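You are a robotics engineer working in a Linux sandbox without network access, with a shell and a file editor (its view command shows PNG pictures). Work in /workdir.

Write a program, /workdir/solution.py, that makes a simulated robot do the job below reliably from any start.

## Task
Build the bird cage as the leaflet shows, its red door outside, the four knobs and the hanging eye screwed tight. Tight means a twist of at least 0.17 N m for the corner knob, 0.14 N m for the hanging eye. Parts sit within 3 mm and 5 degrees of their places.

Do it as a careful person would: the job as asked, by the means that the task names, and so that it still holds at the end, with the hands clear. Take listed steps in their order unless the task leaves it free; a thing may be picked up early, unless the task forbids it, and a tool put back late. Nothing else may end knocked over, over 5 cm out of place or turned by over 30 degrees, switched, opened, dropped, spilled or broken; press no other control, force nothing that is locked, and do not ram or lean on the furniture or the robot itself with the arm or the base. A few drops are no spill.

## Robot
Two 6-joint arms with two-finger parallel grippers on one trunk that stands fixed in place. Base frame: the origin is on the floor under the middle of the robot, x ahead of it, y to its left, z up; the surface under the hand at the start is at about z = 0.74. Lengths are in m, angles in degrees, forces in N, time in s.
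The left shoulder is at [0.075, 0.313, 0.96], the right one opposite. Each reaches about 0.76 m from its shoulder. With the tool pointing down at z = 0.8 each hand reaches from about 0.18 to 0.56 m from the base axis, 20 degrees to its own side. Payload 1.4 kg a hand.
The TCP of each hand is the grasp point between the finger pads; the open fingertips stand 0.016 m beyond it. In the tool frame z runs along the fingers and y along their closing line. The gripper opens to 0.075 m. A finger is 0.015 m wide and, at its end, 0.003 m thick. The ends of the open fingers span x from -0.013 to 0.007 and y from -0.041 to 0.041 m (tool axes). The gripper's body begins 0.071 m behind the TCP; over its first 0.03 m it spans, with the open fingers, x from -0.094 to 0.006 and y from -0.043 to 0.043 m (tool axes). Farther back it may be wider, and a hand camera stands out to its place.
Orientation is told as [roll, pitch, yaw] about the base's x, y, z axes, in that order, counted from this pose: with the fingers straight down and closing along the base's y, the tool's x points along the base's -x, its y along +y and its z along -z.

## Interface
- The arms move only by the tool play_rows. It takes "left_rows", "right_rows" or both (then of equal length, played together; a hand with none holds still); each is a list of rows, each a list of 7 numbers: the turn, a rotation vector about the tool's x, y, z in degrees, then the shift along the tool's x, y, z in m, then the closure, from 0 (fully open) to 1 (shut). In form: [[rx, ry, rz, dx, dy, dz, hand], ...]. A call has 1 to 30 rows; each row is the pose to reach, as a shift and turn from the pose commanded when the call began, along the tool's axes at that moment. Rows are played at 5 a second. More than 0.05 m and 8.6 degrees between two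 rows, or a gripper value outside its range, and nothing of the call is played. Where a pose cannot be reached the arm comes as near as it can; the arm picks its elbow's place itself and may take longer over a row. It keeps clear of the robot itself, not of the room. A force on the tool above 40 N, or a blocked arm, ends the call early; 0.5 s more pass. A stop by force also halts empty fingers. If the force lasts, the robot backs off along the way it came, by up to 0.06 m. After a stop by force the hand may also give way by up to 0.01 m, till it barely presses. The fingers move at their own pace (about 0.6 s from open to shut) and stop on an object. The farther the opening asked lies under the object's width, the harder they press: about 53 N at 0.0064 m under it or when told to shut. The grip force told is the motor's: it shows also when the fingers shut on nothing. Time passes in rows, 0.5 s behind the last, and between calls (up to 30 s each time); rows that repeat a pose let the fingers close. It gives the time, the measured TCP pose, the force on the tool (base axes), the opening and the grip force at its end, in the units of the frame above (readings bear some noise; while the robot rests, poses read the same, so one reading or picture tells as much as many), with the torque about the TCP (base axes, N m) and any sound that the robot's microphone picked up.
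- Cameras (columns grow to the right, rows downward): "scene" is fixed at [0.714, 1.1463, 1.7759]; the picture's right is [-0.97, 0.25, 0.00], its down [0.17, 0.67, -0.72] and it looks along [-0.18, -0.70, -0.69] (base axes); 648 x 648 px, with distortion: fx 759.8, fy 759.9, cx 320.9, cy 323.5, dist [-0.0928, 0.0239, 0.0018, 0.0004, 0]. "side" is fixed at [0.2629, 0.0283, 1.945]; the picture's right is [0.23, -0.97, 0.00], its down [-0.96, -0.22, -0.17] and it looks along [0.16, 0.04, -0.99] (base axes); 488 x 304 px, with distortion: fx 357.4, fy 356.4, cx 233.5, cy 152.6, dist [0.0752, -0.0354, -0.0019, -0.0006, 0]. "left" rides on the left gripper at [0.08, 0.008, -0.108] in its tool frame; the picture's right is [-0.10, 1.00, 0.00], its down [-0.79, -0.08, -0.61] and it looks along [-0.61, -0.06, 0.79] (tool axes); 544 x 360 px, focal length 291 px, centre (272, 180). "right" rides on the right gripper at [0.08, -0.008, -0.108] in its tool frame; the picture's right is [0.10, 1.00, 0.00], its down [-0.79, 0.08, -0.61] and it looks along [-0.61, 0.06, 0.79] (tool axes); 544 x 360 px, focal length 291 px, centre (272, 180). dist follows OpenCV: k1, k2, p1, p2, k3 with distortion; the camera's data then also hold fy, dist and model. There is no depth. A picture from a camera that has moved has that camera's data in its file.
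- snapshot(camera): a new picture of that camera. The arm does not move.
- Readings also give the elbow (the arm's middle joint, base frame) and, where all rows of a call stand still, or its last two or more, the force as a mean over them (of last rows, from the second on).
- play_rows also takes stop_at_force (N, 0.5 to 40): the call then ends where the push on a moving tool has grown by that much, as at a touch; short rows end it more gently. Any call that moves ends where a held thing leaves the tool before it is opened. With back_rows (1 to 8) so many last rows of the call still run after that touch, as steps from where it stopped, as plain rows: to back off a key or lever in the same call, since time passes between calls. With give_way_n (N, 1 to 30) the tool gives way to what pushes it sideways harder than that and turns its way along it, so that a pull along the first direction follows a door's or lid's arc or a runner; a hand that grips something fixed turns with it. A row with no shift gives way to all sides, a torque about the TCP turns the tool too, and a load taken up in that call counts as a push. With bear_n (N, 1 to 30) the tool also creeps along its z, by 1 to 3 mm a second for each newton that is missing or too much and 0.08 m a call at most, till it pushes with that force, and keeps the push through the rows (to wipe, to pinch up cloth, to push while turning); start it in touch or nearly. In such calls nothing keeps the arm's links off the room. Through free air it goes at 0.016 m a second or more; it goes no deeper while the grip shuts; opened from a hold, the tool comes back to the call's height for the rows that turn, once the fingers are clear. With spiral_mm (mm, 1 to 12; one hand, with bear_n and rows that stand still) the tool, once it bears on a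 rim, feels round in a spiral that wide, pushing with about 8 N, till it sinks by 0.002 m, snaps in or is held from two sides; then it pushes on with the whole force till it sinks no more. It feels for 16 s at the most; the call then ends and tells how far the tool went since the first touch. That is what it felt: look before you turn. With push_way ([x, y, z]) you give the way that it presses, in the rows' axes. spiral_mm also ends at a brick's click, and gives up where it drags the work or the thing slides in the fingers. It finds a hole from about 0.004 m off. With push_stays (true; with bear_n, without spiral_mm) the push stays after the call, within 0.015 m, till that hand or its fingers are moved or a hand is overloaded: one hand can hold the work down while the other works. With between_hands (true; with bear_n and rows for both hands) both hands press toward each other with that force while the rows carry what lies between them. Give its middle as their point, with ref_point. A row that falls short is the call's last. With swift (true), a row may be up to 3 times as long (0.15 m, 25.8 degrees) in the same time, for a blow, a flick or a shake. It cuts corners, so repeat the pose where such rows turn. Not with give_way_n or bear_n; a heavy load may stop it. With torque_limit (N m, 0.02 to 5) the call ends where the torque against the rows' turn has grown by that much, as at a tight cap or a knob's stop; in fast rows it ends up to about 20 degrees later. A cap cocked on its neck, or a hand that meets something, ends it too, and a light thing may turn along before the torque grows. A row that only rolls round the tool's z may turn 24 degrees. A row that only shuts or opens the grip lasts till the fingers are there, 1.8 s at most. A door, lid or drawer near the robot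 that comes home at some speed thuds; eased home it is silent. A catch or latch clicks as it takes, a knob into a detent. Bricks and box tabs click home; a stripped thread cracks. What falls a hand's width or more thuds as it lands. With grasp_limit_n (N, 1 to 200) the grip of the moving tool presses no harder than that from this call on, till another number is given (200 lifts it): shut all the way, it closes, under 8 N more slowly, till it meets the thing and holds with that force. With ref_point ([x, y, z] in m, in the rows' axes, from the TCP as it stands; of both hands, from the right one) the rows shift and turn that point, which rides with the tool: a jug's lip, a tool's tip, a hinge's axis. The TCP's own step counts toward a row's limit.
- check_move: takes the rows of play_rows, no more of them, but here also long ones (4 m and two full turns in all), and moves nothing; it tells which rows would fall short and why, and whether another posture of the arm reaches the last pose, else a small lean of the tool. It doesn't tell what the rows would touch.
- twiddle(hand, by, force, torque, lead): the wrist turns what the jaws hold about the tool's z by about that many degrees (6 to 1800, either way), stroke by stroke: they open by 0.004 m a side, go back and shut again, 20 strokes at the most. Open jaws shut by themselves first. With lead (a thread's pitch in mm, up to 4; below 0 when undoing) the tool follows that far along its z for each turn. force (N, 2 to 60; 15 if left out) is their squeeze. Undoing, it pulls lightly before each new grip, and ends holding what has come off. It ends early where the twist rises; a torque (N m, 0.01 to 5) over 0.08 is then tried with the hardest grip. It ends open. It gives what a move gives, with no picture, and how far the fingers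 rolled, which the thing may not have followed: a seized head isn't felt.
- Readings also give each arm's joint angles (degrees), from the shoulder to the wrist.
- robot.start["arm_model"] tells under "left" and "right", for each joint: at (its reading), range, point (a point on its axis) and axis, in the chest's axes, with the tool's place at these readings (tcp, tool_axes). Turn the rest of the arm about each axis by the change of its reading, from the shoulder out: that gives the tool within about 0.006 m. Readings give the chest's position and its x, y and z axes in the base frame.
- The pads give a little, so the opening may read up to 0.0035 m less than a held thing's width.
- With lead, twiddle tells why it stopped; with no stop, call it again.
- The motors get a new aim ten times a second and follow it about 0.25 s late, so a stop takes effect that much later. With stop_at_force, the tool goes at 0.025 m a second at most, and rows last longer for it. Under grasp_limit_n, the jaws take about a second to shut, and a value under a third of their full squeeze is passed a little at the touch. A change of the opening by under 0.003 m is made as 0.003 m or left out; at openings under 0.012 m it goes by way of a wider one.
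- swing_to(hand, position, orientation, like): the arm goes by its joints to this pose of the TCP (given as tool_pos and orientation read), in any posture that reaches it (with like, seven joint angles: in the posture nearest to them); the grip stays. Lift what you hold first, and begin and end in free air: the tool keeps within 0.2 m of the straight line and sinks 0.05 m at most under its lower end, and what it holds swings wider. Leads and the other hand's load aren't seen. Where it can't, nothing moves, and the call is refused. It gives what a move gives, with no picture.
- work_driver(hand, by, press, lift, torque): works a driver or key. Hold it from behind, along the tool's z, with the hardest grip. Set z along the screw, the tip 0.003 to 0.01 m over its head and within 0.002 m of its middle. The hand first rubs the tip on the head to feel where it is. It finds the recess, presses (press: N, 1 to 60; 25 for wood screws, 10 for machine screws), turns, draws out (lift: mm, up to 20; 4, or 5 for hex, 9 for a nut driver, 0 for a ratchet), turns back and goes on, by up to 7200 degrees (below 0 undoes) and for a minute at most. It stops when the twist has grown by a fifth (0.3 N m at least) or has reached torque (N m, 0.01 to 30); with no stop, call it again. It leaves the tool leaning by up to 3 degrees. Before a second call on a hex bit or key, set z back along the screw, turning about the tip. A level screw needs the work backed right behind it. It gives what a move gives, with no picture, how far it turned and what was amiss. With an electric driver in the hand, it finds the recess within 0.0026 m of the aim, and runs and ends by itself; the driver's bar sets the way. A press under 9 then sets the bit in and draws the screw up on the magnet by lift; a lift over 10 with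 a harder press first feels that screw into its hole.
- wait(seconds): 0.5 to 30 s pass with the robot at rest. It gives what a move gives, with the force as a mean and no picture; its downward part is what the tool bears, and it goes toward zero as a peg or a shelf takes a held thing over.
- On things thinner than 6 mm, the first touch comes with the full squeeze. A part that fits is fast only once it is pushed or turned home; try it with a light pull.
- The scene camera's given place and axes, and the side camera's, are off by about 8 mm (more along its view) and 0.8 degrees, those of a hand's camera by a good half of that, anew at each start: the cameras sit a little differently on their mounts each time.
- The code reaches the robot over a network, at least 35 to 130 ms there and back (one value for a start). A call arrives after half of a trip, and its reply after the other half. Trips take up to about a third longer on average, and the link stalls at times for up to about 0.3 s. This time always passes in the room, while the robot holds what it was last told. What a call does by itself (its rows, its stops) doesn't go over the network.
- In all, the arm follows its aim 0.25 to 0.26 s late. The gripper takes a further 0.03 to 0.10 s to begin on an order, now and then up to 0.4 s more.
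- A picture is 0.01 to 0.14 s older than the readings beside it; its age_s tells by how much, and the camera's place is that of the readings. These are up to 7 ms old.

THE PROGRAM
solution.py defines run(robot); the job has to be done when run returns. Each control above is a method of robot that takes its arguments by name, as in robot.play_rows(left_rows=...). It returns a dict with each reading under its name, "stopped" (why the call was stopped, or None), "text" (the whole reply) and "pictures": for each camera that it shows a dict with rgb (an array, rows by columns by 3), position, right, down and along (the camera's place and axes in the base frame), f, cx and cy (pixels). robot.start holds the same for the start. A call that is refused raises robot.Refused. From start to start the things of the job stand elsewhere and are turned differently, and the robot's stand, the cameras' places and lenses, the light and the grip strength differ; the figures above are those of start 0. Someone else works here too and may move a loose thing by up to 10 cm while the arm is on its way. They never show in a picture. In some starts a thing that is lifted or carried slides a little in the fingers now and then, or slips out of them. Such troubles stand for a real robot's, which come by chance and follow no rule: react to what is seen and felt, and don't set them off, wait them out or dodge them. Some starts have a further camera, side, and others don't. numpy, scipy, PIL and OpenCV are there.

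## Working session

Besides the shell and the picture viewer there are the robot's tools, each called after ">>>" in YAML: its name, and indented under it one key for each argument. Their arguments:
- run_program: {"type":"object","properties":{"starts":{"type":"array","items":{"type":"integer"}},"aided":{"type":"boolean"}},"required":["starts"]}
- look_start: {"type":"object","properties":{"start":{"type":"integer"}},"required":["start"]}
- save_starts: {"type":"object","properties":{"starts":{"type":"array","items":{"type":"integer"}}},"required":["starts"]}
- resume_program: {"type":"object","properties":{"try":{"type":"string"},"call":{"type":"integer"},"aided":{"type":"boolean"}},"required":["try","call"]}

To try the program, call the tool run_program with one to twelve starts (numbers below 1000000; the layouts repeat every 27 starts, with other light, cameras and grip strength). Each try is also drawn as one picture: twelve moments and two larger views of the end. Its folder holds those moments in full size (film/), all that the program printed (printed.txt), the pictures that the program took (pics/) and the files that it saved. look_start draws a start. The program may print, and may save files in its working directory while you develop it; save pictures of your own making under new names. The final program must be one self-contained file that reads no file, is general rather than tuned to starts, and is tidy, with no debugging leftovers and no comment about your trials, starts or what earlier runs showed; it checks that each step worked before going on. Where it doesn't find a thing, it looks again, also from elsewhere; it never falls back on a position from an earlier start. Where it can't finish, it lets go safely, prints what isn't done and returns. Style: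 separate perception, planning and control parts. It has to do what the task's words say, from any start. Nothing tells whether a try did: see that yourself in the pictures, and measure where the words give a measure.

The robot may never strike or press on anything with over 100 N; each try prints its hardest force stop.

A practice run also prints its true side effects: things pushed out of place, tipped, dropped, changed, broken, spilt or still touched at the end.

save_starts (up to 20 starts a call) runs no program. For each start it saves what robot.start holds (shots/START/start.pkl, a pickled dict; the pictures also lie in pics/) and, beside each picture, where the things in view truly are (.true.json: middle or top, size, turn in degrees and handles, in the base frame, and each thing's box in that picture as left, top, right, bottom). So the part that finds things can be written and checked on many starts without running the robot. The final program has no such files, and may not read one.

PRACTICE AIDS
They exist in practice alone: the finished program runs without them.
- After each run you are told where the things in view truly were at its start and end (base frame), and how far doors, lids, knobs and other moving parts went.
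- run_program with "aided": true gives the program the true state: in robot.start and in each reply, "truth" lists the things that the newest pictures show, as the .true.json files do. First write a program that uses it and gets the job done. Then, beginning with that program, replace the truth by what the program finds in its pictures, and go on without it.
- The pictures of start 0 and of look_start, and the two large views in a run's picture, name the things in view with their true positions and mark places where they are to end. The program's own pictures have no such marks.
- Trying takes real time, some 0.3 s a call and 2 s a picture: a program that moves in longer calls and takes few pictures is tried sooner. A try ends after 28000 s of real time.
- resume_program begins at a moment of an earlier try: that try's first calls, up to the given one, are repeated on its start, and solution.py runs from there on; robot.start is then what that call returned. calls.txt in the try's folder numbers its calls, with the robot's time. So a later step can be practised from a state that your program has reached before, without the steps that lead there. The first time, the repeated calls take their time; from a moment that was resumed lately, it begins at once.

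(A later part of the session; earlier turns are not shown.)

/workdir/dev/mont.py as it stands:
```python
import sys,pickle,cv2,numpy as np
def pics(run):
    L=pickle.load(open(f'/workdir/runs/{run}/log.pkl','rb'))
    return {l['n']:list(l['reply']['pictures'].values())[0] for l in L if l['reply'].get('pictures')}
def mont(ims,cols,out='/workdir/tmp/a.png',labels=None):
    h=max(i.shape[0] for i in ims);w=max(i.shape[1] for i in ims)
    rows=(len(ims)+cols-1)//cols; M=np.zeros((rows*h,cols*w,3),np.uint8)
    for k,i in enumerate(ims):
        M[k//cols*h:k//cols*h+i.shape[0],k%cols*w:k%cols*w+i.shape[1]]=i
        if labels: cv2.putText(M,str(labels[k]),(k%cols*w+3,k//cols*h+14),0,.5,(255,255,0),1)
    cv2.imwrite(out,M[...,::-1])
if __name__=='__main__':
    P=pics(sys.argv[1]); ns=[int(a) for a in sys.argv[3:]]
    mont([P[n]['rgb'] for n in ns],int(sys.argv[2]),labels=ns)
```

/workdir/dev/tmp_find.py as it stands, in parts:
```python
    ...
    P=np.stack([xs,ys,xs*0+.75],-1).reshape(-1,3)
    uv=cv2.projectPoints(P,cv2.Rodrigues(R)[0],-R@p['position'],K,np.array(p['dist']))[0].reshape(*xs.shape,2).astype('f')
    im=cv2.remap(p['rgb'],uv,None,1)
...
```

>>> run_program:
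  starts: [19]

```text
start 19: the program ran to its end; ended at 148 s after 99 calls; force stops 1, the hardest at 40 N; side effects: none; picture: runs/005_start19/film.png
truly, at the start (base frame, m): cage base middle [0.501, 0.031, 0.838], turned -85.0 degrees; cage floor insert middle [0.401, -0.181, 0.753], turned 6.0 degrees; short cage panel middle [0.45, 0.28, 0.823], turned -90.0 degrees; short cage panel middle [0.51, 0.28, 0.823], turned -90.0 degrees; doorway cage panel middle [0.565, 0.28, 0.823], turned -90.0 degrees; long cage panel middle [0.63, 0.28, 0.823], turned -90.0 degrees; cage door middle [0.54, 0.529, 0.745], turned -147.0 degrees; corner post middle [0.38, 0.365, 0.828], turned -90.0 degrees; corner post middle [0.38, 0.308, 0.828], turned -90.0 degrees; corner post middle [0.38, 0.251, 0.828], turned -90.0 degrees; corner post middle [0.38, 0.194, 0.828], turned -90.0 degrees; perch middle [0.43, 0.428, 0.787], turned -90.0 degrees; seed cup middle [0.662, -0.458, 0.755], turned 175.0 degrees; perch middle [0.51, 0.428, 0.787], turned -90.0 degrees; seed cup middle [0.361, -0.37, 0.755], turned 169.0 degrees; cage roof middle [0.608, -0.287, 0.771], turned -88.0 degrees
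truly, at the end (base frame, m): cage base middle [0.451, 0.052, 0.842], turned -111.0 degrees; cage floor insert middle [0.401, -0.181, 0.753], turned 6.0 degrees; short cage panel middle [0.45, 0.28, 0.823], turned -90.0 degrees; short cage panel middle [0.51, 0.28, 0.823], turned -90.0 degrees; doorway cage panel middle [0.565, 0.28, 0.823], turned -90.0 degrees; long cage panel middle [0.63, 0.28, 0.823], turned -90.0 degrees; cage door middle [0.54, 0.529, 0.745], turned -147.0 degrees; corner post middle [0.38, 0.365, 0.828], turned -90.0 degrees; corner post middle [0.38, 0.308, 0.828], turned -90.0 degrees; corner post middle [0.38, 0.251, 0.828], turned -90.0 degrees; corner post middle [0.38, 0.194, 0.828], turned -90.0 degrees; perch middle [0.43, 0.428, 0.787], turned -90.0 degrees; seed cup middle [0.662, -0.458, 0.755], turned 175.0 degrees; perch middle [0.51, 0.428, 0.787], turned -67.0 degrees; seed cup middle [0.361, -0.37, 0.755], turned 169.0 degrees; cage roof middle [0.608, -0.287, 0.771], turned -88.0 degrees
4 eye [ 0.483 -0.372  0.795] 0.16
6 eye [ 0.465 -0.377  0.799] 0.15
8 eye [ 0.452 -0.371  0.8  ] 0.15
10 eye [ 0.468 -0.395  0.796] 0.15
12 eye [ 0.442 -0.355  0.8  ] 0.16
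14 eye [ 0.452 -0.414  0.795] 0.16
17 tray [ 0.409 -0.172  0.825] 0.2
19 tray [ 0.402 -0.177  0.825] 0.2
21 tray [ 0.376 -0.172  0.827] 0.21
23 tray [ 0.416 -0.175  0.825] 0.2
25 tray [ 0.348 -0.183  0.821] 0.22
27 roof [ 0.558 -0.282  0.857] 0.23
29 roof [ 0.541 -0.26   0.854] 0.24
31 roof [ 0.535 -0.305  0.854] 0.24
33 roof [ 0.466 -0.282  0.854] 0.29
STOP stopped in row 6 (right hand): the force on the tool passed its limit at 40 N (the readings are from after the stop); the commanded pose is now the measured one
36 knob [ 0.363 -0.017  0.795] 0.16
38 knob [0.34  0.008 0.795] 0.16
40 knob [ 0.341 -0.009  0.797] 0.15
42 knob [ 0.33  -0.009  0.799] 0.15
44 knob [0.316 0.006 0.795] 0.16
47 base [ 0.405 -0.01   0.973] 0.36
49 base [ 0.354 -0.011  0.968] 0.38
51 base [ 0.392 -0.074  0.968] 0.38
55 door [0.557 0.528 0.811] 0.17
57 door [0.549 0.525 0.806] 0.16
59 door [0.548 0.526 0.8  ] 0.15
61 door [0.555 0.54  0.804] 0.16
63 door [0.552 0.517 0.804] 0.16
65 perch [0.455 0.44  0.869] 0.2
67 perch [0.439 0.45  0.862] 0.2
69 perch [0.462 0.446 0.869] 0.2
71 perch [0.45  0.461 0.862] 0.2
74 rack [0.492 0.272 0.96 ] 0.28
76 rack [0.457 0.33  0.966] 0.31
78 rack [0.496 0.395 0.966] 0.31
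80 rack [0.465 0.216 0.966] 0.31
82 rack [0.409 0.335 0.96 ] 0.28
84 rack [0.408 0.272 0.966] 0.27
86 rack [0.412 0.292 0.966] 0.27
88 rack [0.421 0.265 0.966] 0.27
90 rack [0.406 0.333 0.966] 0.27
92 rack [0.378 0.276 0.96 ] 0.28
94 rack [0.393 0.101 0.962] 0.36
96 rack [0.427 0.139 0.962] 0.34
```

```bash
cd /workdir/dev; python3 -c "
from mont import *
P=pics('005_start19')
ns=(4,6,8,10,12,14,36,38,40,42,44,55,57,59,61,63)
mont([(255*(P[n]['rgb'][:190,100:460]/255.)**.8).astype('uint8') for n in ns],4,labels=ns)
ns=(65,67,69,71,76,78)
mont([(255*(P[n]['rgb'][:280]/255.)**.8).astype('uint8') for n in ns],3,'/workdir/tmp/b.png',labels=ns)
"
```

```text
(no output)
```

View /workdir/tmp/a.png

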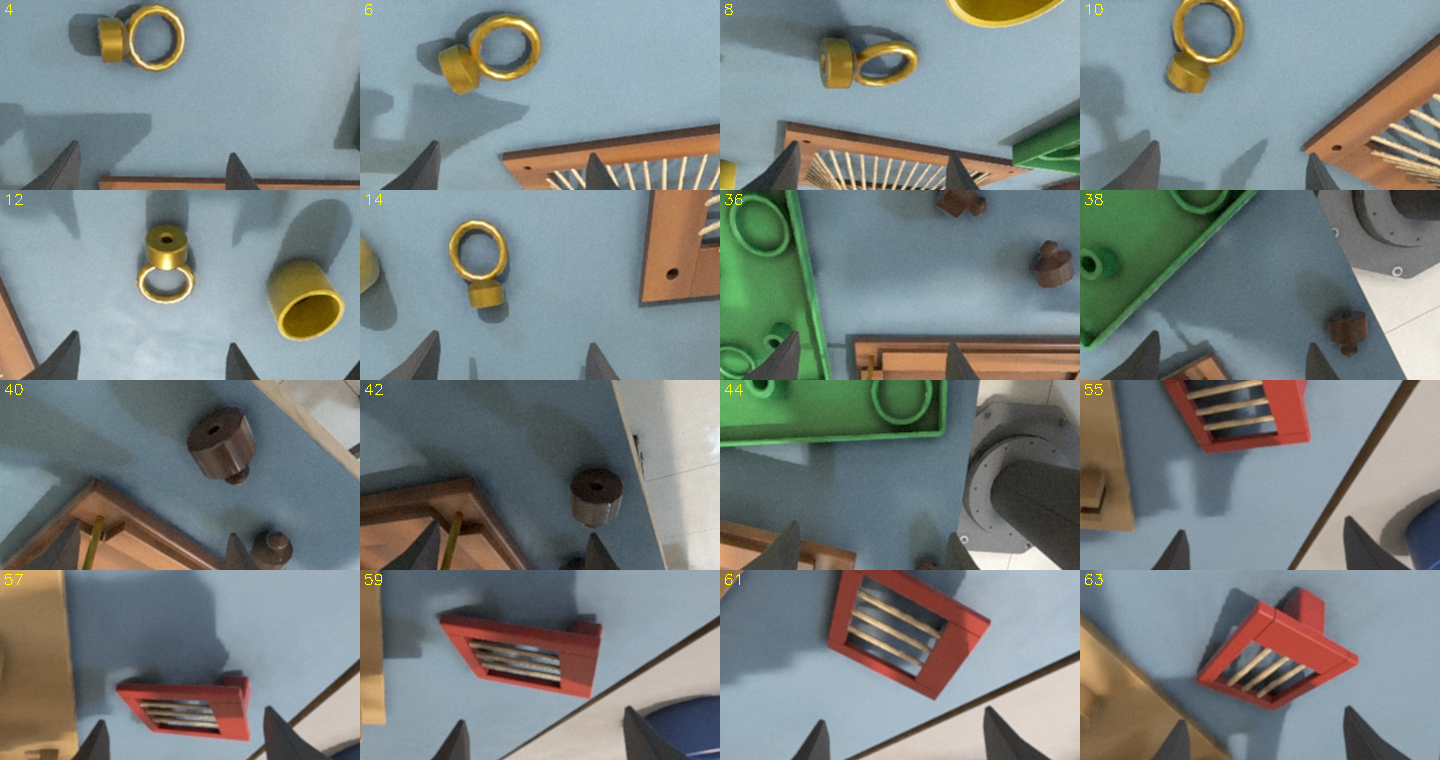

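View /workdir/tmp/b.png

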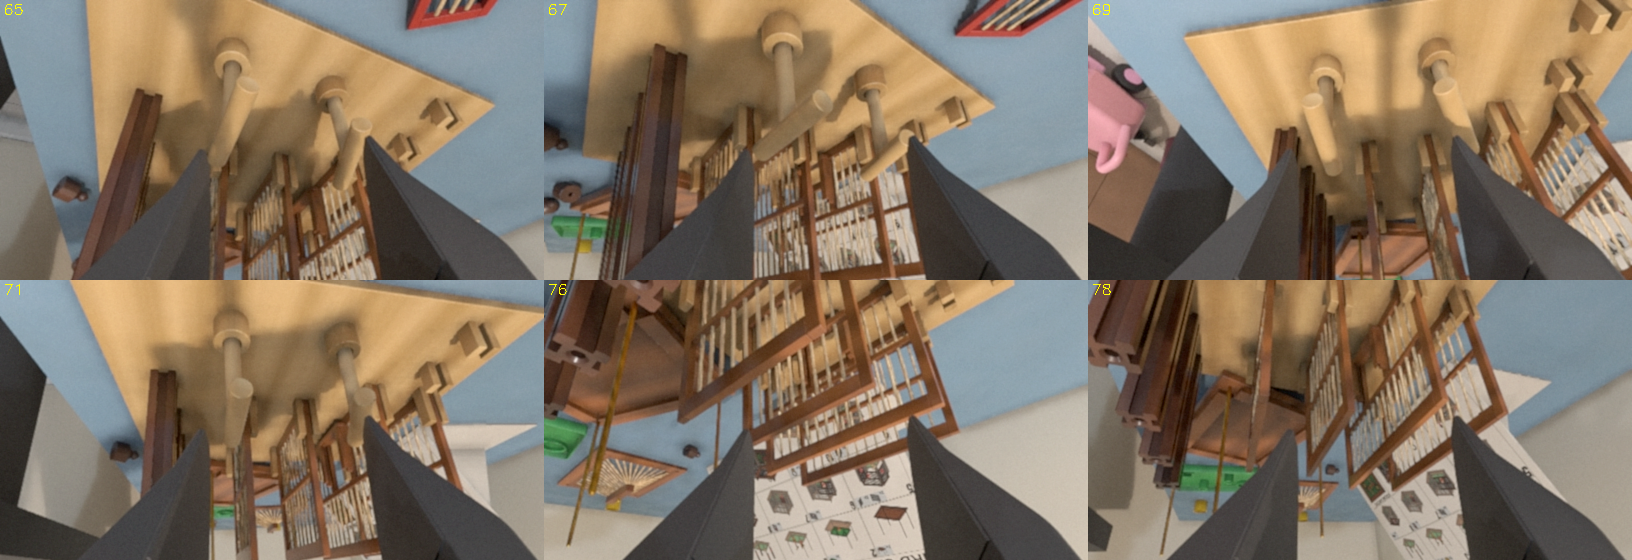

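```bash
mkdir -p /workdir/src; cd /workdir/src; cat > a_geom.py <<'E'
"""Builds the bird cage with two arms.

Parts of the program: geometry (frames, the kit's shapes, the arms), perception (edge fitting of
those shapes in pictures), planning (reach and clearance), control (moves and visual servoing)
and the job's steps.  Lengths are in m; angles are in radians unless a name says otherwise.
"""
import itertools
import math

import cv2
import numpy as np
from scipy import ndimage, optimize
from scipy.spatial.transform import Rotation

# ---------------------------------------------------------------------------- geometry: frames

MM = 0.001
DEG = math.pi / 180
TABLE_Z = 0.74
EX, EY, EZ = np.eye(3)
HANDS = ("left", "right")


def unit(v):
    return np.asarray(v, float) / (np.linalg.norm(v) + 1e-12)


def rot_x(a):
    c, s = math.cos(a), math.sin(a)
    return np.array([[1, 0, 0], [0, c, -s], [0, s, c]])


def rot_y(a):
    c, s = math.cos(a), math.sin(a)
    return np.array([[c, 0, s], [0, 1, 0], [-s, 0, c]])


def rot_z(a):
    c, s = math.cos(a), math.sin(a)
    return np.array([[c, -s, 0], [s, c, 0], [0, 0, 1]])


def skew(v):
    return np.array([[0, -v[2], v[1]], [v[2], 0, -v[0]], [-v[1], v[0], 0]])


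def rot(vector):
    return cv2.Rodrigues(np.asarray(vector, float).reshape(3, 1))[0]


def rotvec(R):
    w = 0.5 * np.array([R[2, 1] - R[1, 2], R[0, 2] - R[2, 0], R[1, 0] - R[0, 1]])
    s, c = math.sqrt(w @ w), 0.5 * (R[0, 0] + R[1, 1] + R[2, 2] - 1)
    if s < 1e-4:
        return w if c > 0 else Rotation.from_matrix(R).as_rotvec()
    return w * (math.atan2(s, c) / s)


def pose(p=(0, 0, 0), R=None):
    T = np.eye(4)
    T[:3, 3] = p
    if R is not None:
        T[:3, :3] = R
    return T


def flat_pose(x, y, yaw, z=TABLE_Z):
    return pose((x, y, z), rot_z(yaw))


def inv(T):
    return pose(-T[:3, :3].T @ T[:3, 3], T[:3, :3].T)


def apply(T, points):
    return np.asarray(points, float) @ T[:3, :3].T + T[:3, 3]


def shifted(T, offset):
    """The pose moved by an offset given in the outer frame."""
    return pose(T[:3, 3] + offset, T[:3, :3])


def turned(T, R, about):
    """The pose turned by R about a point, both given in the outer frame."""
    return pose(about + R @ (T[:3, 3] - about), R @ T[:3, :3])


def nudge(T, d):
    """The pose changed by d: a shift and a turn about its own origin, in the outer frame."""
    return pose(T[:3, 3] + d[:3], rot(d[3:]) @ T[:3, :3])


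def gap(T, U):
    """The d for which nudge(U, d) is T."""
    return np.concatenate([T[:3, 3] - U[:3, 3], rotvec(T[:3, :3] @ U[:3, :3].T)])


def yaw_of(T):
    return math.atan2(T[1, 0], T[0, 0])


def tilt_of(T):
    return math.acos(np.clip(T[2, 2], -1, 1))


def wrap(a, period=2 * math.pi):
    return (a + period / 2) % period - period / 2


def align(a, b):
    """The least turn that takes direction a to direction b."""
    a, b = unit(a), unit(b)
    axis = np.cross(a, b)
    s = np.linalg.norm(axis)
    if s < 1e-9:
        return np.eye(3) if a @ b > 0 else rot(math.pi * unit(np.cross(a, EX if abs(a[0]) < 0.9 else EY)))
    return rot(axis / s * math.atan2(s, a @ b))

E
cat > b_shape.py <<'E'

# ---------------------------------------------------------------------------- geometry: shapes

BOX, TUBE, BALL = 0, 1, 2
UNKNOWN, TABLE, WOOD, DARK, PINE, CANE, BRASS, GREEN, YELLOW, RED, BLACK, PAPER, HOLE = range(13)
CORNERS = np.array(list(itertools.product((-1.0, 1.0), repeat=3)))


class Shape:
    """A rigid thing made of boxes, tubes and balls, given in mm, with the edges that a camera sees."""

    def __init__(self):
        self.solids, self.lines, self.rounds = [], [], []

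    def box(self, x, y, z, material, R=None, edges=True):
        lo, hi = np.sort(np.array([x, y, z], float) * MM, axis=1).T
        R = np.eye(3) if R is None else R
        centre, half = R @ (lo + hi) / 2, (hi - lo) / 2
        for axis, s, t in itertools.product(range(3) if edges else (), (-1, 1), (-1, 1)):
            n1, n2 = s * R[:, (axis + 1) % 3], t * R[:, (axis + 2) % 3]
            mid = centre + n1 * half[(axis + 1) % 3] + n2 * half[(axis + 2) % 3]
            run = R[:, axis] * half[axis]
            self.lines.append((mid - run, mid + run, n1, n2, len(self.solids)))
        self.solids.append((BOX, R, centre, half, 0.0, material))
        return self

    def tube(self, a, b, radius, material, bore=0.0, rims=True, edges=True):
        a, b = np.array(a, float) * MM, np.array(b, float) * MM
        radius, bore, R = radius * MM, bore * MM, align(EZ, b - a)
        count = 12 if radius < 0.007 else 24
        circles = [(radius, 1)] + ([(bore, -1)] if bore else [])
        for (end, up), (r, out) in itertools.product(((a, -1), (b, 1)) if rims and edges else (), circles):
            for angle in np.arange(count) * 2 * math.pi / count:
                radial = R @ (math.cos(angle), math.sin(angle), 0)
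                run = np.cross(R[:, 2], radial) * r * math.pi / count
                mid = end + radial * r * (1 - (math.pi / count) ** 2 / 6)
                self.lines.append((mid - run, mid + run, up * R[:, 2], out * radial, len(self.solids)))
        if edges:
            self.rounds.append(len(self.solids))
        half = np.array([radius, radius, np.linalg.norm(b - a) / 2])
        self.solids.append((TUBE, R, (a + b) / 2, half, bore, material))
        return self

    def ball(self, centre, radius, material):
        self.rounds.append(len(self.solids))
        self.solids.append((BALL, np.eye(3), np.array(centre, float) * MM, np.full(3, radius * MM), 0.0, material))
        return self

    def done(self):
        self.kind, self.R, self.centre, self.half, self.bore, self.material = map(np.array, zip(*self.solids))
        self.corners = self.centre[:, None] + np.einsum("nij,nkj->nki", self.R, CORNERS * self.half[:, None])
        self.lo, self.hi = self.corners.min((0, 1)), self.corners.max((0, 1))
        lines = [np.array(column) for column in zip(*self.lines)] or [np.zeros((0, 3))] * 4 + [np.zeros(0, int)]
        self.line_a, self.line_b, self.line_n1, self.line_n2, self.line_solid = lines
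        rounds = np.array(self.rounds, int)
        self.tubes, self.balls = rounds[self.kind[rounds] == TUBE], rounds[self.kind[rounds] == BALL]
        return self

    def outline(self, eye):
        """Edges and outlines seen from a point: their ends, solids and whether they face that point."""
        view = eye - (self.line_a + self.line_b) / 2
        facing = ((view * self.line_n1).sum(1) > 0) | ((view * self.line_n2).sum(1) > 0)
        A, B, solid = [self.line_a], [self.line_b], [self.line_solid]
        if len(self.tubes):
            axis, centre, half = self.R[self.tubes, :, 2], self.centre[self.tubes], self.half[self.tubes]
            out = eye - centre
            out -= axis * (out * axis).sum(1, keepdims=True)
            distance = np.linalg.norm(out, axis=1, keepdims=True) + 1e-9
            cos = np.minimum(half[:, :1] / distance, 1)
            for side in (-1, 1):
                mid = centre + half[:, :1] * (cos * out + side * np.sqrt(1 - cos ** 2) * np.cross(axis, out)) / distance
                A.append(mid - axis * half[:, 2:])
                B.append(mid + axis * half[:, 2:])
                solid.append(self.tubes)
        for i in self.balls:
            R, angles = align(EZ, eye - self.centre[i]), np.arange(12) * math.pi / 6
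            radial = np.outer(np.cos(angles), R[:, 0]) + np.outer(np.sin(angles), R[:, 1])
            mid, run = self.centre[i] + radial * self.half[i, 0], np.cross(R[:, 2], radial) * self.half[i, 0] / 4
            A.append(mid - run)
            B.append(mid + run)
            solid.append(np.full(12, i))
        solid = np.concatenate(solid)
        return np.vstack(A), np.vstack(B), solid, np.concatenate([facing, np.ones(len(solid) - len(facing), bool)])

E
cat > d_see.py <<'E'

# ---------------------------------------------------------------------------- perception: edges

COLOURS = np.array([
    (120, 110, 100), (105, 135, 160), (135, 72, 40), (66, 40, 35), (195, 150, 85), (195, 165, 115), (140, 105, 30),
    (40, 115, 45), (170, 140, 30), (170, 42, 38), (42, 40, 38), (195, 185, 165), (25, 15, 12)], float)


def tone(rgb):
    """Log brightness and two log colour ratios: light and colour cast only add to these."""
    logs = np.log(rgb + 12.0)
    return np.stack([logs @ (0.3, 0.5, 0.2), logs[..., 0] - logs[..., 1], logs[..., 2] - logs[..., 1]], -1)


TONES = tone(COLOURS)


class Picture:
    """A picture free of distortion, with the place that the robot gives for its camera."""

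    def __init__(self, data):
        self.f, self.centre = float(data["f"]), np.array([data["cx"], data["cy"]], float) - 0.5
        self.rgb = np.asarray(data["rgb"])
        self.height, self.width = self.rgb.shape[:2]
        self.free = np.ones((self.height, self.width), np.uint8)
        if data.get("dist") is not None:
            K = np.array([[self.f, 0, self.centre[0]], [0, self.f, self.centre[1]], [0, 0, 1]])
            given = K.copy()
            given[1, 1] = data.get("fy", self.f)
            maps = cv2.initUndistortRectifyMap(given, np.array(data["dist"], float), None, K,
                                               (self.width, self.height), cv2.CV_32FC1)
            self.rgb = cv2.remap(self.rgb, *maps, cv2.INTER_CUBIC)
            self.free = cv2.remap(self.free, *maps, cv2.INTER_NEAREST)
        self.free = cv2.erode(self.free, np.ones((5, 5), np.uint8), borderValue=0)
        self.smooth = cv2.GaussianBlur(self.rgb.astype(np.float32), (0, 0), 0.6)
        axes = np.array([data["right"], data["down"], data["along"]], float).T
        self.given = pose(data["position"], Rotation.from_matrix(axes).as_matrix())

    def project(self, points):
        """Pixels of points given in the camera's frame."""
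        return points[..., :2] / np.maximum(points[..., 2:], 1e-3) * self.f + self.centre

    def rays(self, pixels):
        flat = (np.asarray(pixels, float) - self.centre) / self.f
        return np.concatenate([flat, np.ones_like(flat[..., :1])], -1)

    def shows(self, pixels):
        u, v = np.round(pixels).astype(int).T
        inside = (u >= 0) & (v >= 0) & (u < self.width) & (v < self.height)
        return inside & (self.free[v * inside, u * inside] > 0)


class Tracer:
    """Casts a picture's rays at shapes whose poses are given in the camera's frame."""

    def __init__(self, picture, placed):
        self.picture = picture
        self.owner = np.concatenate([np.full(len(s.kind), i) for i, (s, _) in enumerate(placed)])
        self.first = np.cumsum([0] + [len(s.kind) for s, _ in placed])
        self.R = np.concatenate([T[:3, :3] @ s.R for s, T in placed])
        self.origin = -np.einsum("nji,nj->ni", self.R, np.vstack([apply(T, s.centre) for s, T in placed]))
        self.kind, self.half, self.bore, self.material = (
            np.concatenate([getattr(s, name) for s, _ in placed]) for name in ("kind", "half", "bore", "material"))
        corners = np.concatenate([apply(T, s.corners) for s, T in placed])
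        pixels = picture.project(corners)
        self.lo, self.hi = pixels.min(1), pixels.max(1)
        size = np.array([picture.width, picture.height])
        self.live = np.flatnonzero((corners[..., 2].max(1) > 0) & (self.hi > 0).all(1) & (self.lo < size).all(1))

    def cast(self, pixels):
        """For each pixel the solid that is hit (-1 for none), its depth and the normal there."""
        lo, hi, u, v = self.lo[self.live], self.hi[self.live], pixels[:, :1], pixels[:, 1:]
        ray, j = np.nonzero((u >= lo[:, 0]) & (u <= hi[:, 0]) & (v >= lo[:, 1]) & (v <= hi[:, 1]))
        j = self.live[j]
        o, half, kind = self.origin[j], self.half[j], self.kind[j]
        d = np.einsum("nji,nj->ni", self.R[j], self.picture.rays(pixels)[ray]) + 1e-12
        enter, leave = (-np.sign(d) * half - o) / d, (np.sign(d) * half - o) / d
        near, far = enter.max(1), leave.min(1)
        keep = np.flatnonzero((near < far) & (near > 0))
        ray, j, o, d, half, kind, near, far = (a[keep] for a in (ray, j, o, d, half, kind, near, far))
        face = enter[keep].argmax(1)
        normal = np.eye(3)[face] * -np.sign(d)
        k = np.flatnonzero(kind != BOX)
        flat = np.where((kind[k] == TUBE)[:, None], (1.0, 1.0, 0.0), 1.0)
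        of, df = o[k] * flat, d[k] * flat
        a, b, c = (df * df).sum(1), (of * df).sum(1), (of * of).sum(1)
        outer, inner = b * b - a * (c - half[k, 0] ** 2), b * b - a * (c - self.bore[j[k]] ** 2)
        t_in, t_out = (-b - np.sqrt(np.abs(outer))) / a, (-b + np.sqrt(np.abs(outer))) / a
        t = np.maximum(near[k], t_in)
        hollow = (inner > 0) & (np.abs(t + b / a) < np.sqrt(np.abs(inner)) / a)
        t = np.where(hollow, (-b + np.sqrt(np.abs(inner))) / a, t)
        curved, radial = t > near[k], (of + t[:, None] * df) * np.where(hollow, -1, 1)[:, None]
        normal[k[curved]] = radial[curved] / np.linalg.norm(radial[curved], axis=1, keepdims=True)
        near[k] = np.where((outer > 0) & (t < np.minimum(far[k], t_out)), t, np.inf)
        order = np.argsort(-near)
        order = order[np.isfinite(near[order])]
        best = np.full(len(pixels), -1)
        best[ray[order]] = order
        hit = best >= 0
        solid, depth, normals = np.full(len(pixels), -1), np.full(len(pixels), 9.0), np.zeros((len(pixels), 3))
        solid[hit], depth[hit] = j[best[hit]], near[best[hit]]
        normals[hit] = np.einsum("nij,nj->ni", self.R[solid[hit]], normal[best[hit]])
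        return solid, depth, normals


class Marks:
    """Points on the visible edges of placed shapes, with the steps of tone expected across them."""

    def __init__(self, picture, placed, spacings):
        self.picture, columns = picture, []
        for i, ((shape, T), spacing) in enumerate(zip(placed, spacings)):
            if spacing:
                columns.append(self.spread(i, shape, T, spacing))
        self.body, self.line, self.share, self.solid, self.local, self.point, run = map(np.concatenate, zip(*columns))
        self.pixel = picture.project(self.point)
        along = picture.project(self.point + 1e-3 * run) - self.pixel
        along /= np.linalg.norm(along, axis=1, keepdims=True) + 1e-12
        self.normal = along[:, ::-1] * (1, -1)
        self.keep(picture.shows(self.pixel))
        self.sort_out(Tracer(picture, placed))

    def spread(self, index, shape, T, spacing):
        A, B, solid, facing = shape.outline(inv(T)[:3, 3])
        a, b = apply(T, A), apply(T, B)
        f, w, h = self.picture.f, self.picture.width * 0.52, self.picture.height * 0.52
        start, end = np.zeros(len(A)), np.ones(len(A))
        for plane, least in (((0, 0, 1), 0.02), ((f, 0, w), 0), ((-f, 0, w), 0), ((0, f, h), 0), ((0, -f, h), 0)):
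            da, db = a @ plane - least, b @ plane - least
            cut = da / (da - db + 1e-12)
            start, end = np.where(da < 0, np.maximum(start, cut), start), np.where(db < 0, np.minimum(end, cut), end)
            facing = facing & ((da > 0) | (db > 0))
        ends = [self.picture.project(a + (b - a) * s[:, None]) for s in (start, end)]
        length = np.linalg.norm(ends[1] - ends[0], axis=1) * (facing & (end > start))
        count = (length / spacing + np.arange(len(A)) * 0.618 % 1).astype(int)
        line = np.repeat(np.arange(len(A)), count)
        share = (np.arange(len(line)) - np.repeat(np.cumsum(count) - count, count) + 0.5) / count[line]
        share = start[line] + share * (end - start)[line]
        local = A[line] + (B - A)[line] * share[:, None]
        return np.full(len(line), index), line, share, solid[line], local, apply(T, local), (b - a)[line]

    def keep(self, chosen):
        for name, value in list(vars(self).items()):
            if isinstance(value, np.ndarray):
                setattr(self, name, value[chosen])

    def sort_out(self, tracer):
        """Drops marks that are hidden or lie on no real edge."""
        n = len(self.pixel)
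        reach = np.clip(0.0009 * self.picture.f / self.point[:, 2:], 0.35, 1.0)
        solid, depth, normal = tracer.cast(np.vstack([self.pixel - reach * self.normal, self.pixel + reach * self.normal]))
        material = np.where(solid >= 0, tracer.material[solid], UNKNOWN).reshape(2, n)
        own = solid.reshape(2, n) == tracer.first[self.body] + self.solid
        behind = depth.reshape(2, n) - self.point[:, 2]
        slack = 0.0015 + 3 * reach[:, 0] * self.point[:, 2] / self.picture.f
        visible = own.any(0) & (own | (behind > -slack)).all(0)
        crease = (normal[:n] * normal[n:]).sum(1) < 0.7
        apart = (~own & (behind > 0.004)).any(0)
        self.sides = material.T
        self.keep(visible & (crease | apart | (material[0] != material[1])))

    def search(self, reach, count=4):
        """Along each mark's normal, the offsets of the likeliest edges and how well each fits."""
        step = 0.5 if reach <= 6 else 1.0
        margin = int(round(2 / step))
        offsets = np.arange(-int(reach / step) - margin, int(reach / step) + margin + 1) * step
        grid = self.pixel[:, None] + offsets[:, None] * self.normal[:, None]
        side = self.normal[:, None, ::-1] * (1.2, -1.2)
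        strips = [cv2.remap(self.picture.smooth, (grid + k * side).astype(np.float32), None, cv2.INTER_LINEAR,
                            borderMode=cv2.BORDER_REPLICATE) for k in (-1, 0, 1)]
        profile, lag = sum(strips) / 3, int(round(1 / step))
        slope = np.zeros(profile.shape[:2])
        slope[:, lag:-lag] = np.linalg.norm(profile[:, 2 * lag:] - profile[:, :-2 * lag], axis=2)
        inner = slope[:, margin:-margin]
        before, after = slope[:, margin - 1:-margin - 1], slope[:, margin + 1:-margin + 1]
        row, col = np.nonzero((inner > before) & (inner >= after) & (inner > 6))
        top, before, after = inner[row, col], before[row, col], after[row, col]
        offset = offsets[col + margin] + step * 0.5 * (before - after) / (before + after - 2 * top)
        first, second = profile[row, col], profile[row, col + 2 * margin]
        contrast = top / (np.linalg.norm(first + second, axis=1) / 2 + 60)
        aslant = np.linalg.norm(strips[2][row, col + margin] - strips[0][row, col + margin], axis=1) / (1.2 * top)
        fit = np.tanh(contrast / 0.15) * np.exp(-(aslant / 0.6) ** 2) * self.agreement(row, tone(second) - tone(first))
        fit *= self.picture.shows(grid[row, col + margin])
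        order = np.lexsort((-fit, row))
        rank = np.arange(len(row)) - np.searchsorted(row[order], row[order])
        order, rank = order[rank < count], rank[rank < count]
        self.offsets, self.fits = np.zeros((2, len(self.pixel), count))
        self.offsets[row[order], rank], self.fits[row[order], rank] = offset[order], fit[order]

    def agreement(self, row, seen):
        """How well seen steps of tone agree with those between the materials on a mark's two sides."""
        sides = self.sides[row]
        scale = np.array([0.45, 0.12, 0.12])
        expected, seen = (TONES[sides[:, 1]] - TONES[sides[:, 0]]) / scale, seen / scale
        size = (expected ** 2).sum(1)
        share = np.clip((seen * expected).sum(1) / (size + 1e-9), 0.4, 1.4)
        miss = ((seen - share[:, None] * expected) ** 2).sum(1) / (1.5 + 0.06 * size)
        fit = np.exp(-0.5 * miss) * np.where(sides[:, 0] == sides[:, 1], 0.6, 1.0)
        return np.where((sides == UNKNOWN).any(1), 0.5, fit)

    def slopes(self):
        """How fast each mark moves along its normal, in pixels, as its point moves in the camera's frame."""
        x, y, z = self.point.T
        nu, nv = self.normal.T
        return np.stack([nu, nv, -(nu * x + nv * y) / z], 1) * (self.picture.f / z)[:, None]

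E
cat > /workdir/dev/kit0.py <<'E'
P=dict(plate=12,rim=8,rim_in=60,rim_w=20,rim_l=90,rod=2,rodx=100,rody=70,
 tray_floor=3,tray_wall=3,tray_h=14,sock_x=30,sock_y=20,sock_r=9,sock_b=5.5,ring_x=62,ring_y=32,ring_r=20,ring_b=17,ring_h=10,
 stile=10,top=12,bot=12,mid0=72,mid1=80,bar=1.3,pitch_s=12,pitch_l=12,
 groove=3.5,gdepth=3.5,pbore=2.6,perch_r=5,perch_R=6,cup_b=14,
 roof_t=8,roof_w=22,ridge_l=45,ridge_w=8,ridge_z=37,ridge_top=51,stud=3,hole=3,
 bx0=-280,bx1=40,by0=-100,by1=192,hold_h=35,hold_t=6,hold_g=3.5,hold_y0=12,hold_y1=0,ps_r=11,ps_h=15,dh_y0=134,dh_y1=168,dh_w=5,dh_h=18,dh_g=2.5,dh_t=5,
 tx0=-330,tx1=370,ty0=-830,ty1=350,
 knob_r=11,knob_h=16,neck_r=5,neck_h=21,ball_z=24,ball_r=5,nut_r=10,nut_h=12,ring_z=26,eye_R=14,eye_r=2.2,
 door_t=4,door_s=8,door_b=8,door_top=16,handle_w=7,handle_z0=52,handle_z1=66,door_p=9,
 way_w=20,way_g=29,way_h=75,guide_t=10,guide_in=22)
def panel(w,n,P,pitch):
    s=Shape(); i=w-P['stile']
    for k in(-1,1): s.box((k*w,k*i),(-3,3),(0,151),WOOD)
    for z in((0,P['bot']),(P['mid0'],P['mid1']),(151-P['top'],151)): s.box((-i,i),(-3,3),z,WOOD)
    for k in range(n):
        x=(k-(n-1)/2)*pitch; s.tube((x,0,P['bot']),(x,0,151-P['top']),P['bar'],CANE,rims=False,edges=P.get('bars',0))
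    return s
def kit(P):
    K={}
    s=Shape().box((-115,115),(-85,85),(0,P['plate']),WOOD); z=(P['plate'],P['plate']+P['rim'])
    for k in(-1,1):
        s.box((-P['rim_l'],P['rim_l']),(k*P['rim_in'],k*(P['rim_in']+P['rim_w'])),z,WOOD)
        s.box((k*(P['rim_in']+30),k*(P['rim_in']+30+P['rim_w'])),(30-P['rim_l'],P['rim_l']-30),z,WOOD)
        for j in(-1,1): s.tube((k*P['rodx'],j*P['rody'],P['plate']),(k*P['rodx'],j*P['rody'],196),P['rod'],BRASS,rims=False)
    K['base']=s
    w=P['tray_wall']; s=Shape().box((-89+w,89-w),(-59+w,59-w),(0,P['tray_floor']),GREEN)
    for k in(-1,1):
        s.box((-89,89),(k*59,k*(59-w)),(0,P['tray_h']),GREEN).box((k*89,k*(89-w)),(-59+w,59-w),(0,P['tray_h']),GREEN)
        s.tube((k*P['sock_x'],k*P['sock_y'],P['tray_floor']),(k*P['sock_x'],k*P['sock_y'],26),P['sock_r'],GREEN,P['sock_b'])
        s.tube((k*P['ring_x'],-k*P['ring_y'],P['tray_floor']),(k*P['ring_x'],-k*P['ring_y'],P['ring_h']),P['ring_r'],GREEN,P['ring_b'])
    K['tray']=s
    K['short']=panel(63,8,P,P['pitch_s']);K['long']=panel(93,13,P,P['pitch_l']);K['doorway']=panel(93,13,P,P['pitch_l'])
    c=10-P['gdepth'];s=Shape().box((-c,c),(-c,c),(0,160),DARK)
    for k in(-1,1):
        for j in(-1,1): s.box((k*P['groove'],k*10),(j*P['groove'],j*10),(0,160),DARK)
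    K['post']=s
    K['perch']=Shape().tube((0,0,0),(0,0,73),P['perch_r'],CANE).tube((-30,0,79-P['perch_R']),(30,0,79-P['perch_R']),P['perch_R'],CANE)
    K['cup']=Shape().tube((0,0,0),(0,0,30),16,YELLOW,P['cup_b']).tube((0,0,0),(0,0,2),P['cup_b'],YELLOW,edges=False)
    w=P['roof_w'];s=Shape()
    for k in(-1,1): s.box((-115,115),(k*85,k*(85-w)),(0,P['roof_t']),WOOD).box((k*115,k*(115-w)),(w-85,85-w),(0,P['roof_t']),WOOD)
    for k in(-1,1):
        for j in(-1,1): s.tube((k*100,j*70,P['roof_t']),(k*100,j*70,P['roof_t']+.05),P['hole'],HOLE)
    s.box((-P['ridge_l'],P['ridge_l']),(-P['ridge_w'],P['ridge_w']),(P['ridge_z'],P['ridge_top']),WOOD).tube((0,0,P['ridge_top']),(0,0,63),P['stud'],BRASS,rims=False)
    K['roof']=s
    s=Shape().box((P['bx0'],P['bx1']),(P['by0'],P['by1']),(0,8),PINE).box((P['tx0'],P['tx1']),(P['ty0'],P['ty1']),(-25,0),TABLE)
    for x,w in((0,93),(-68+P.get('dw',-2),93),(-120,63),(-180,63)):
        for k in(-1,1):
            for j in(-1,1): s.box((x+j*P['hold_g'],x+j*(P['hold_g']+P['hold_t'])),(k*(w-P['hold_y0']),k*(w+P['hold_y1'])),(8,8+P['hold_h']),PINE)
    for x in(-120,-200): s.tube((x,148,8),(x,148,8+P['ps_h']),P['ps_r'],PINE,5.5)
    for y in(P['dh_y0'],P['dh_y1']):
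        for j in(-1,1): s.box((P.get('dh_x',0)+j*P['dh_g'],P.get('dh_x',0)+j*(P['dh_g']+P['dh_t'])),(y-P['dh_w'],y+P['dh_w']),(8,8+P['dh_h']),PINE)
    K['rack']=s
    K['knob']=Shape().tube((0,0,0),(0,0,P['knob_h']),P['knob_r'],DARK).tube((0,0,P['knob_h']),(0,0,P['neck_h']),P['neck_r'],DARK,edges=False).ball((0,0,P['ball_z']),P['ball_r'],DARK)
    s=Shape().tube((0,0,0),(0,0,P['nut_h']),P['nut_r'],BRASS)
    a=np.arange(17)*np.pi/8; pts=np.stack([P['eye_R']*np.sin(a),0*a,P['ring_z']+P['eye_R']*np.cos(a)],1)
    for p,q in zip(pts,pts[1:]): s.tube(p,q,P['eye_r'],BRASS,rims=False)
    K['eye']=s
    t=(-P['door_t']/2,P['door_t']/2); i=26-P['door_s']; s=Shape()
    for k in(-1,1): s.box((k*26,k*i),t,(0,66),RED)
    s.box((-i,i),t,(0,P['door_b']),RED).box((-i,i),t,(66-P['door_top'],66),RED).box((-P['handle_w'],P['handle_w']),(t[1]-24,t[0]),(P['handle_z0'],P['handle_z1']),RED)
    for k in(-1,0,1): s.tube((k*P['door_p'],0,P['door_b']),(k*P['door_p'],0,66-P['door_top']),P['bar'],CANE,rims=False)
    K['door']=s
    return {k:v.done() for k,v in K.items()}
E
cat > /workdir/dev/cal.py <<'E'
import pickle,json,glob,sys,time
for f in('a_geom','b_shape','d_see'): exec(open(f'/workdir/src/{f}.py').read())
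exec(open('/workdir/dev/kit0.py').read())
from mont import mont
def truth(start):
    T={}
    for f in glob.glob(f'/workdir/shots/{start}/pics/*.true.json'):
        for t in json.load(open(f))['things']: T[(t['name'],tuple(t['centre']))]=t
    nm={'cage base':'base','cage floor insert':'tray','short cage panel':'short','long cage panel':'long','doorway cage panel':'doorway','corner post':'post','perch':'perch','seed cup':'cup','cage roof':'roof','cage door':'door'}
    B=[]
    for t in T.values():
        n=nm[t['name']];c=t['centre'];M=flat_pose(c[0],c[1],t['yaw']*DEG,t['foot_top_z'][0])
        if n=='doorway': M[0,3]+=.005
        if n=='door':
            R=rot_z(t['yaw']*DEG)@rot_x(69*DEG); M=pose(c,R)@pose((0,.01,-.033))
        if n=='long': B.append(['rack',flat_pose(c[0],c[1],0)])
        B.append([n,M])
    return B
def maskfingers(pic,h):
    poly=np.array([(40,310),(180,145),(208,150),(210,335),(268,335),(270,295),(350,290),(338,135),(362,135),(525,310),(525,360),(40,360)])
    if h=='right': poly=np.array([(544-u,v) for u,v in poly])
    m=np.zeros_like(pic.free);cv2.fillPoly(m,[poly],1);m=cv2.dilate(m,np.ones((21,21),'uint8'));pic.free[m>0]=0
def draw(pic,M,k=2,res=None):
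    im=cv2.resize((255*(pic.rgb/255.)**.8).astype('uint8'),None,fx=k,fy=k,interpolation=cv2.INTER_CUBIC)
    for i,(p,n) in enumerate(zip(M.pixel,M.normal)):
        q=(p+.5)*k-.5; t=n[::-1]*(1,-1)*k*.7
        col=(0,255,255) if res is None or res[i]>.3 else (255,0,255)
        cv2.line(im,tuple(((q-t)*16).astype(int)),tuple(((q+t)*16).astype(int)),col,1,cv2.LINE_AA,4)
    return im
def coarse(M,J,cov,sig,rng,n=600,rounds=4):
    L=np.linalg.cholesky(cov); mu=np.zeros(len(cov)); C=np.eye(len(cov)); A=(J@L).astype('f')
    sub=rng.permutation(len(J))[:400]; A=A[sub]; off=M.offsets[sub].astype('f'); fit=M.fits[sub].astype('f')
    for r in range(rounds):
        Z=mu+rng.standard_normal((n,len(cov)))@np.linalg.cholesky(C).T
        s=sig*.7**r; d=Z.astype('f')@A.T
        sc=(fit[None]/(1+((d[:,:,None]-off[None])/s)**2)).max(2).sum(1)-.3*(Z**2).sum(1)
        top=Z[np.argsort(-sc)[:n//20]]; mu=top.mean(0); C=np.cov(top.T)*1.5+1e-4*np.eye(len(cov))
    return L@mu
def refine(M,J,info,x0,d,sigs):
    for s in sigs:
        r=M.offsets-(J@d)[:,None]; w=M.fits/(1+(r/s)**2)**2; k=w.argmax(1); i=np.arange(len(k)); w=w[i,k]
        H=J.T@(J*w[:,None])/s**2+info; d=np.linalg.solve(H,J.T@(w*M.offsets[i,k])/s**2-info@x0)
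    return d,w,r[i,k],H
def fitcam(pic,C0,B,K,sd=(.008,)*3+(.05,)*3,stages=(30,12,5,3),C=None,sp=5):
    rng=np.random.default_rng(0); C=C0 if C is None else C; cov=np.diag(np.array(sd)**2)
    for st,reach in enumerate(stages):
        placed=[(K[n],inv(C)@T) for n,T in B]
        M=Marks(pic,placed,[sp]*len(B)); M.search(reach,6 if reach>6 else 3)
        g=M.slopes()@C[:3,:3].T; J=-np.hstack([g,np.cross(M.point@C[:3,:3].T,g)])
        d=coarse(M,J,cov*(reach/30)**2,reach/5,rng) if reach>6 else np.zeros(6)
        d,w,r,H=refine(M,J,np.linalg.inv(cov),gap(C,C0),d,[reach/6,reach/8,reach/8] if reach>6 else [1.5,1,.7,.7])
        C=nudge(C,d)
    return C,M,w,r
def load(run):
    L=pickle.load(open(f'/workdir/runs/{run}/log.pkl','rb')); out={}; last=None
    for l in L:
        if l['name']=='snapshot':
            h=l['args']['camera']; pic=Picture(l['reply']['pictures'][h]); pic.hand=h; pic.tag=l['tag']; pic.read=last
            if h in HANDS: maskfingers(pic,h)
            out[l['n']]=pic
        else: last=l['reply']
    return out
E
cd /workdir/dev; cat > t.py <<'E'
from cal import *
K=kit(P);B=truth(8);pics=load('004_start8');ims=[]
for n in (29,37,41,48,53,61):
    t=time.time();pic=pics[n];C,M,w,r=fitcam(pic,pic.given,B,K);g=gap(C,pic.given)
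    print(n,len(w),w.mean().round(2),(g[:3]*1e3).round(1),(g[3:]/DEG).round(2),round(time.time()-t,2));ims.append(draw(pic,M,1.5,w)[:400])
mont(ims,2)
E
python3 t.py
```

```text
29 1754 0.14 [-6.6 -8.5 -5. ] [-0.7  -2.39  6.06] 0.23
37 1480 0.15 [-11.5  -4.1  -3.5] [-3.2   0.04  4.81] 0.21
41 1196 0.11 [-7.2 -8.2 -3.2] [-0.29 -2.59  6.05] 0.2
48 1330 0.16 [-13.1  -4.1  -3.7] [-2.73  0.3   5.29] 0.18
53 752 0.13 [-0.1  2.7 -7.6] [-1.69 -0.74 -0.08] 0.16
61 609 0.18 [-0.9  2.5 -4.7] [-0.8   0.31 -0.41] 0.16
```

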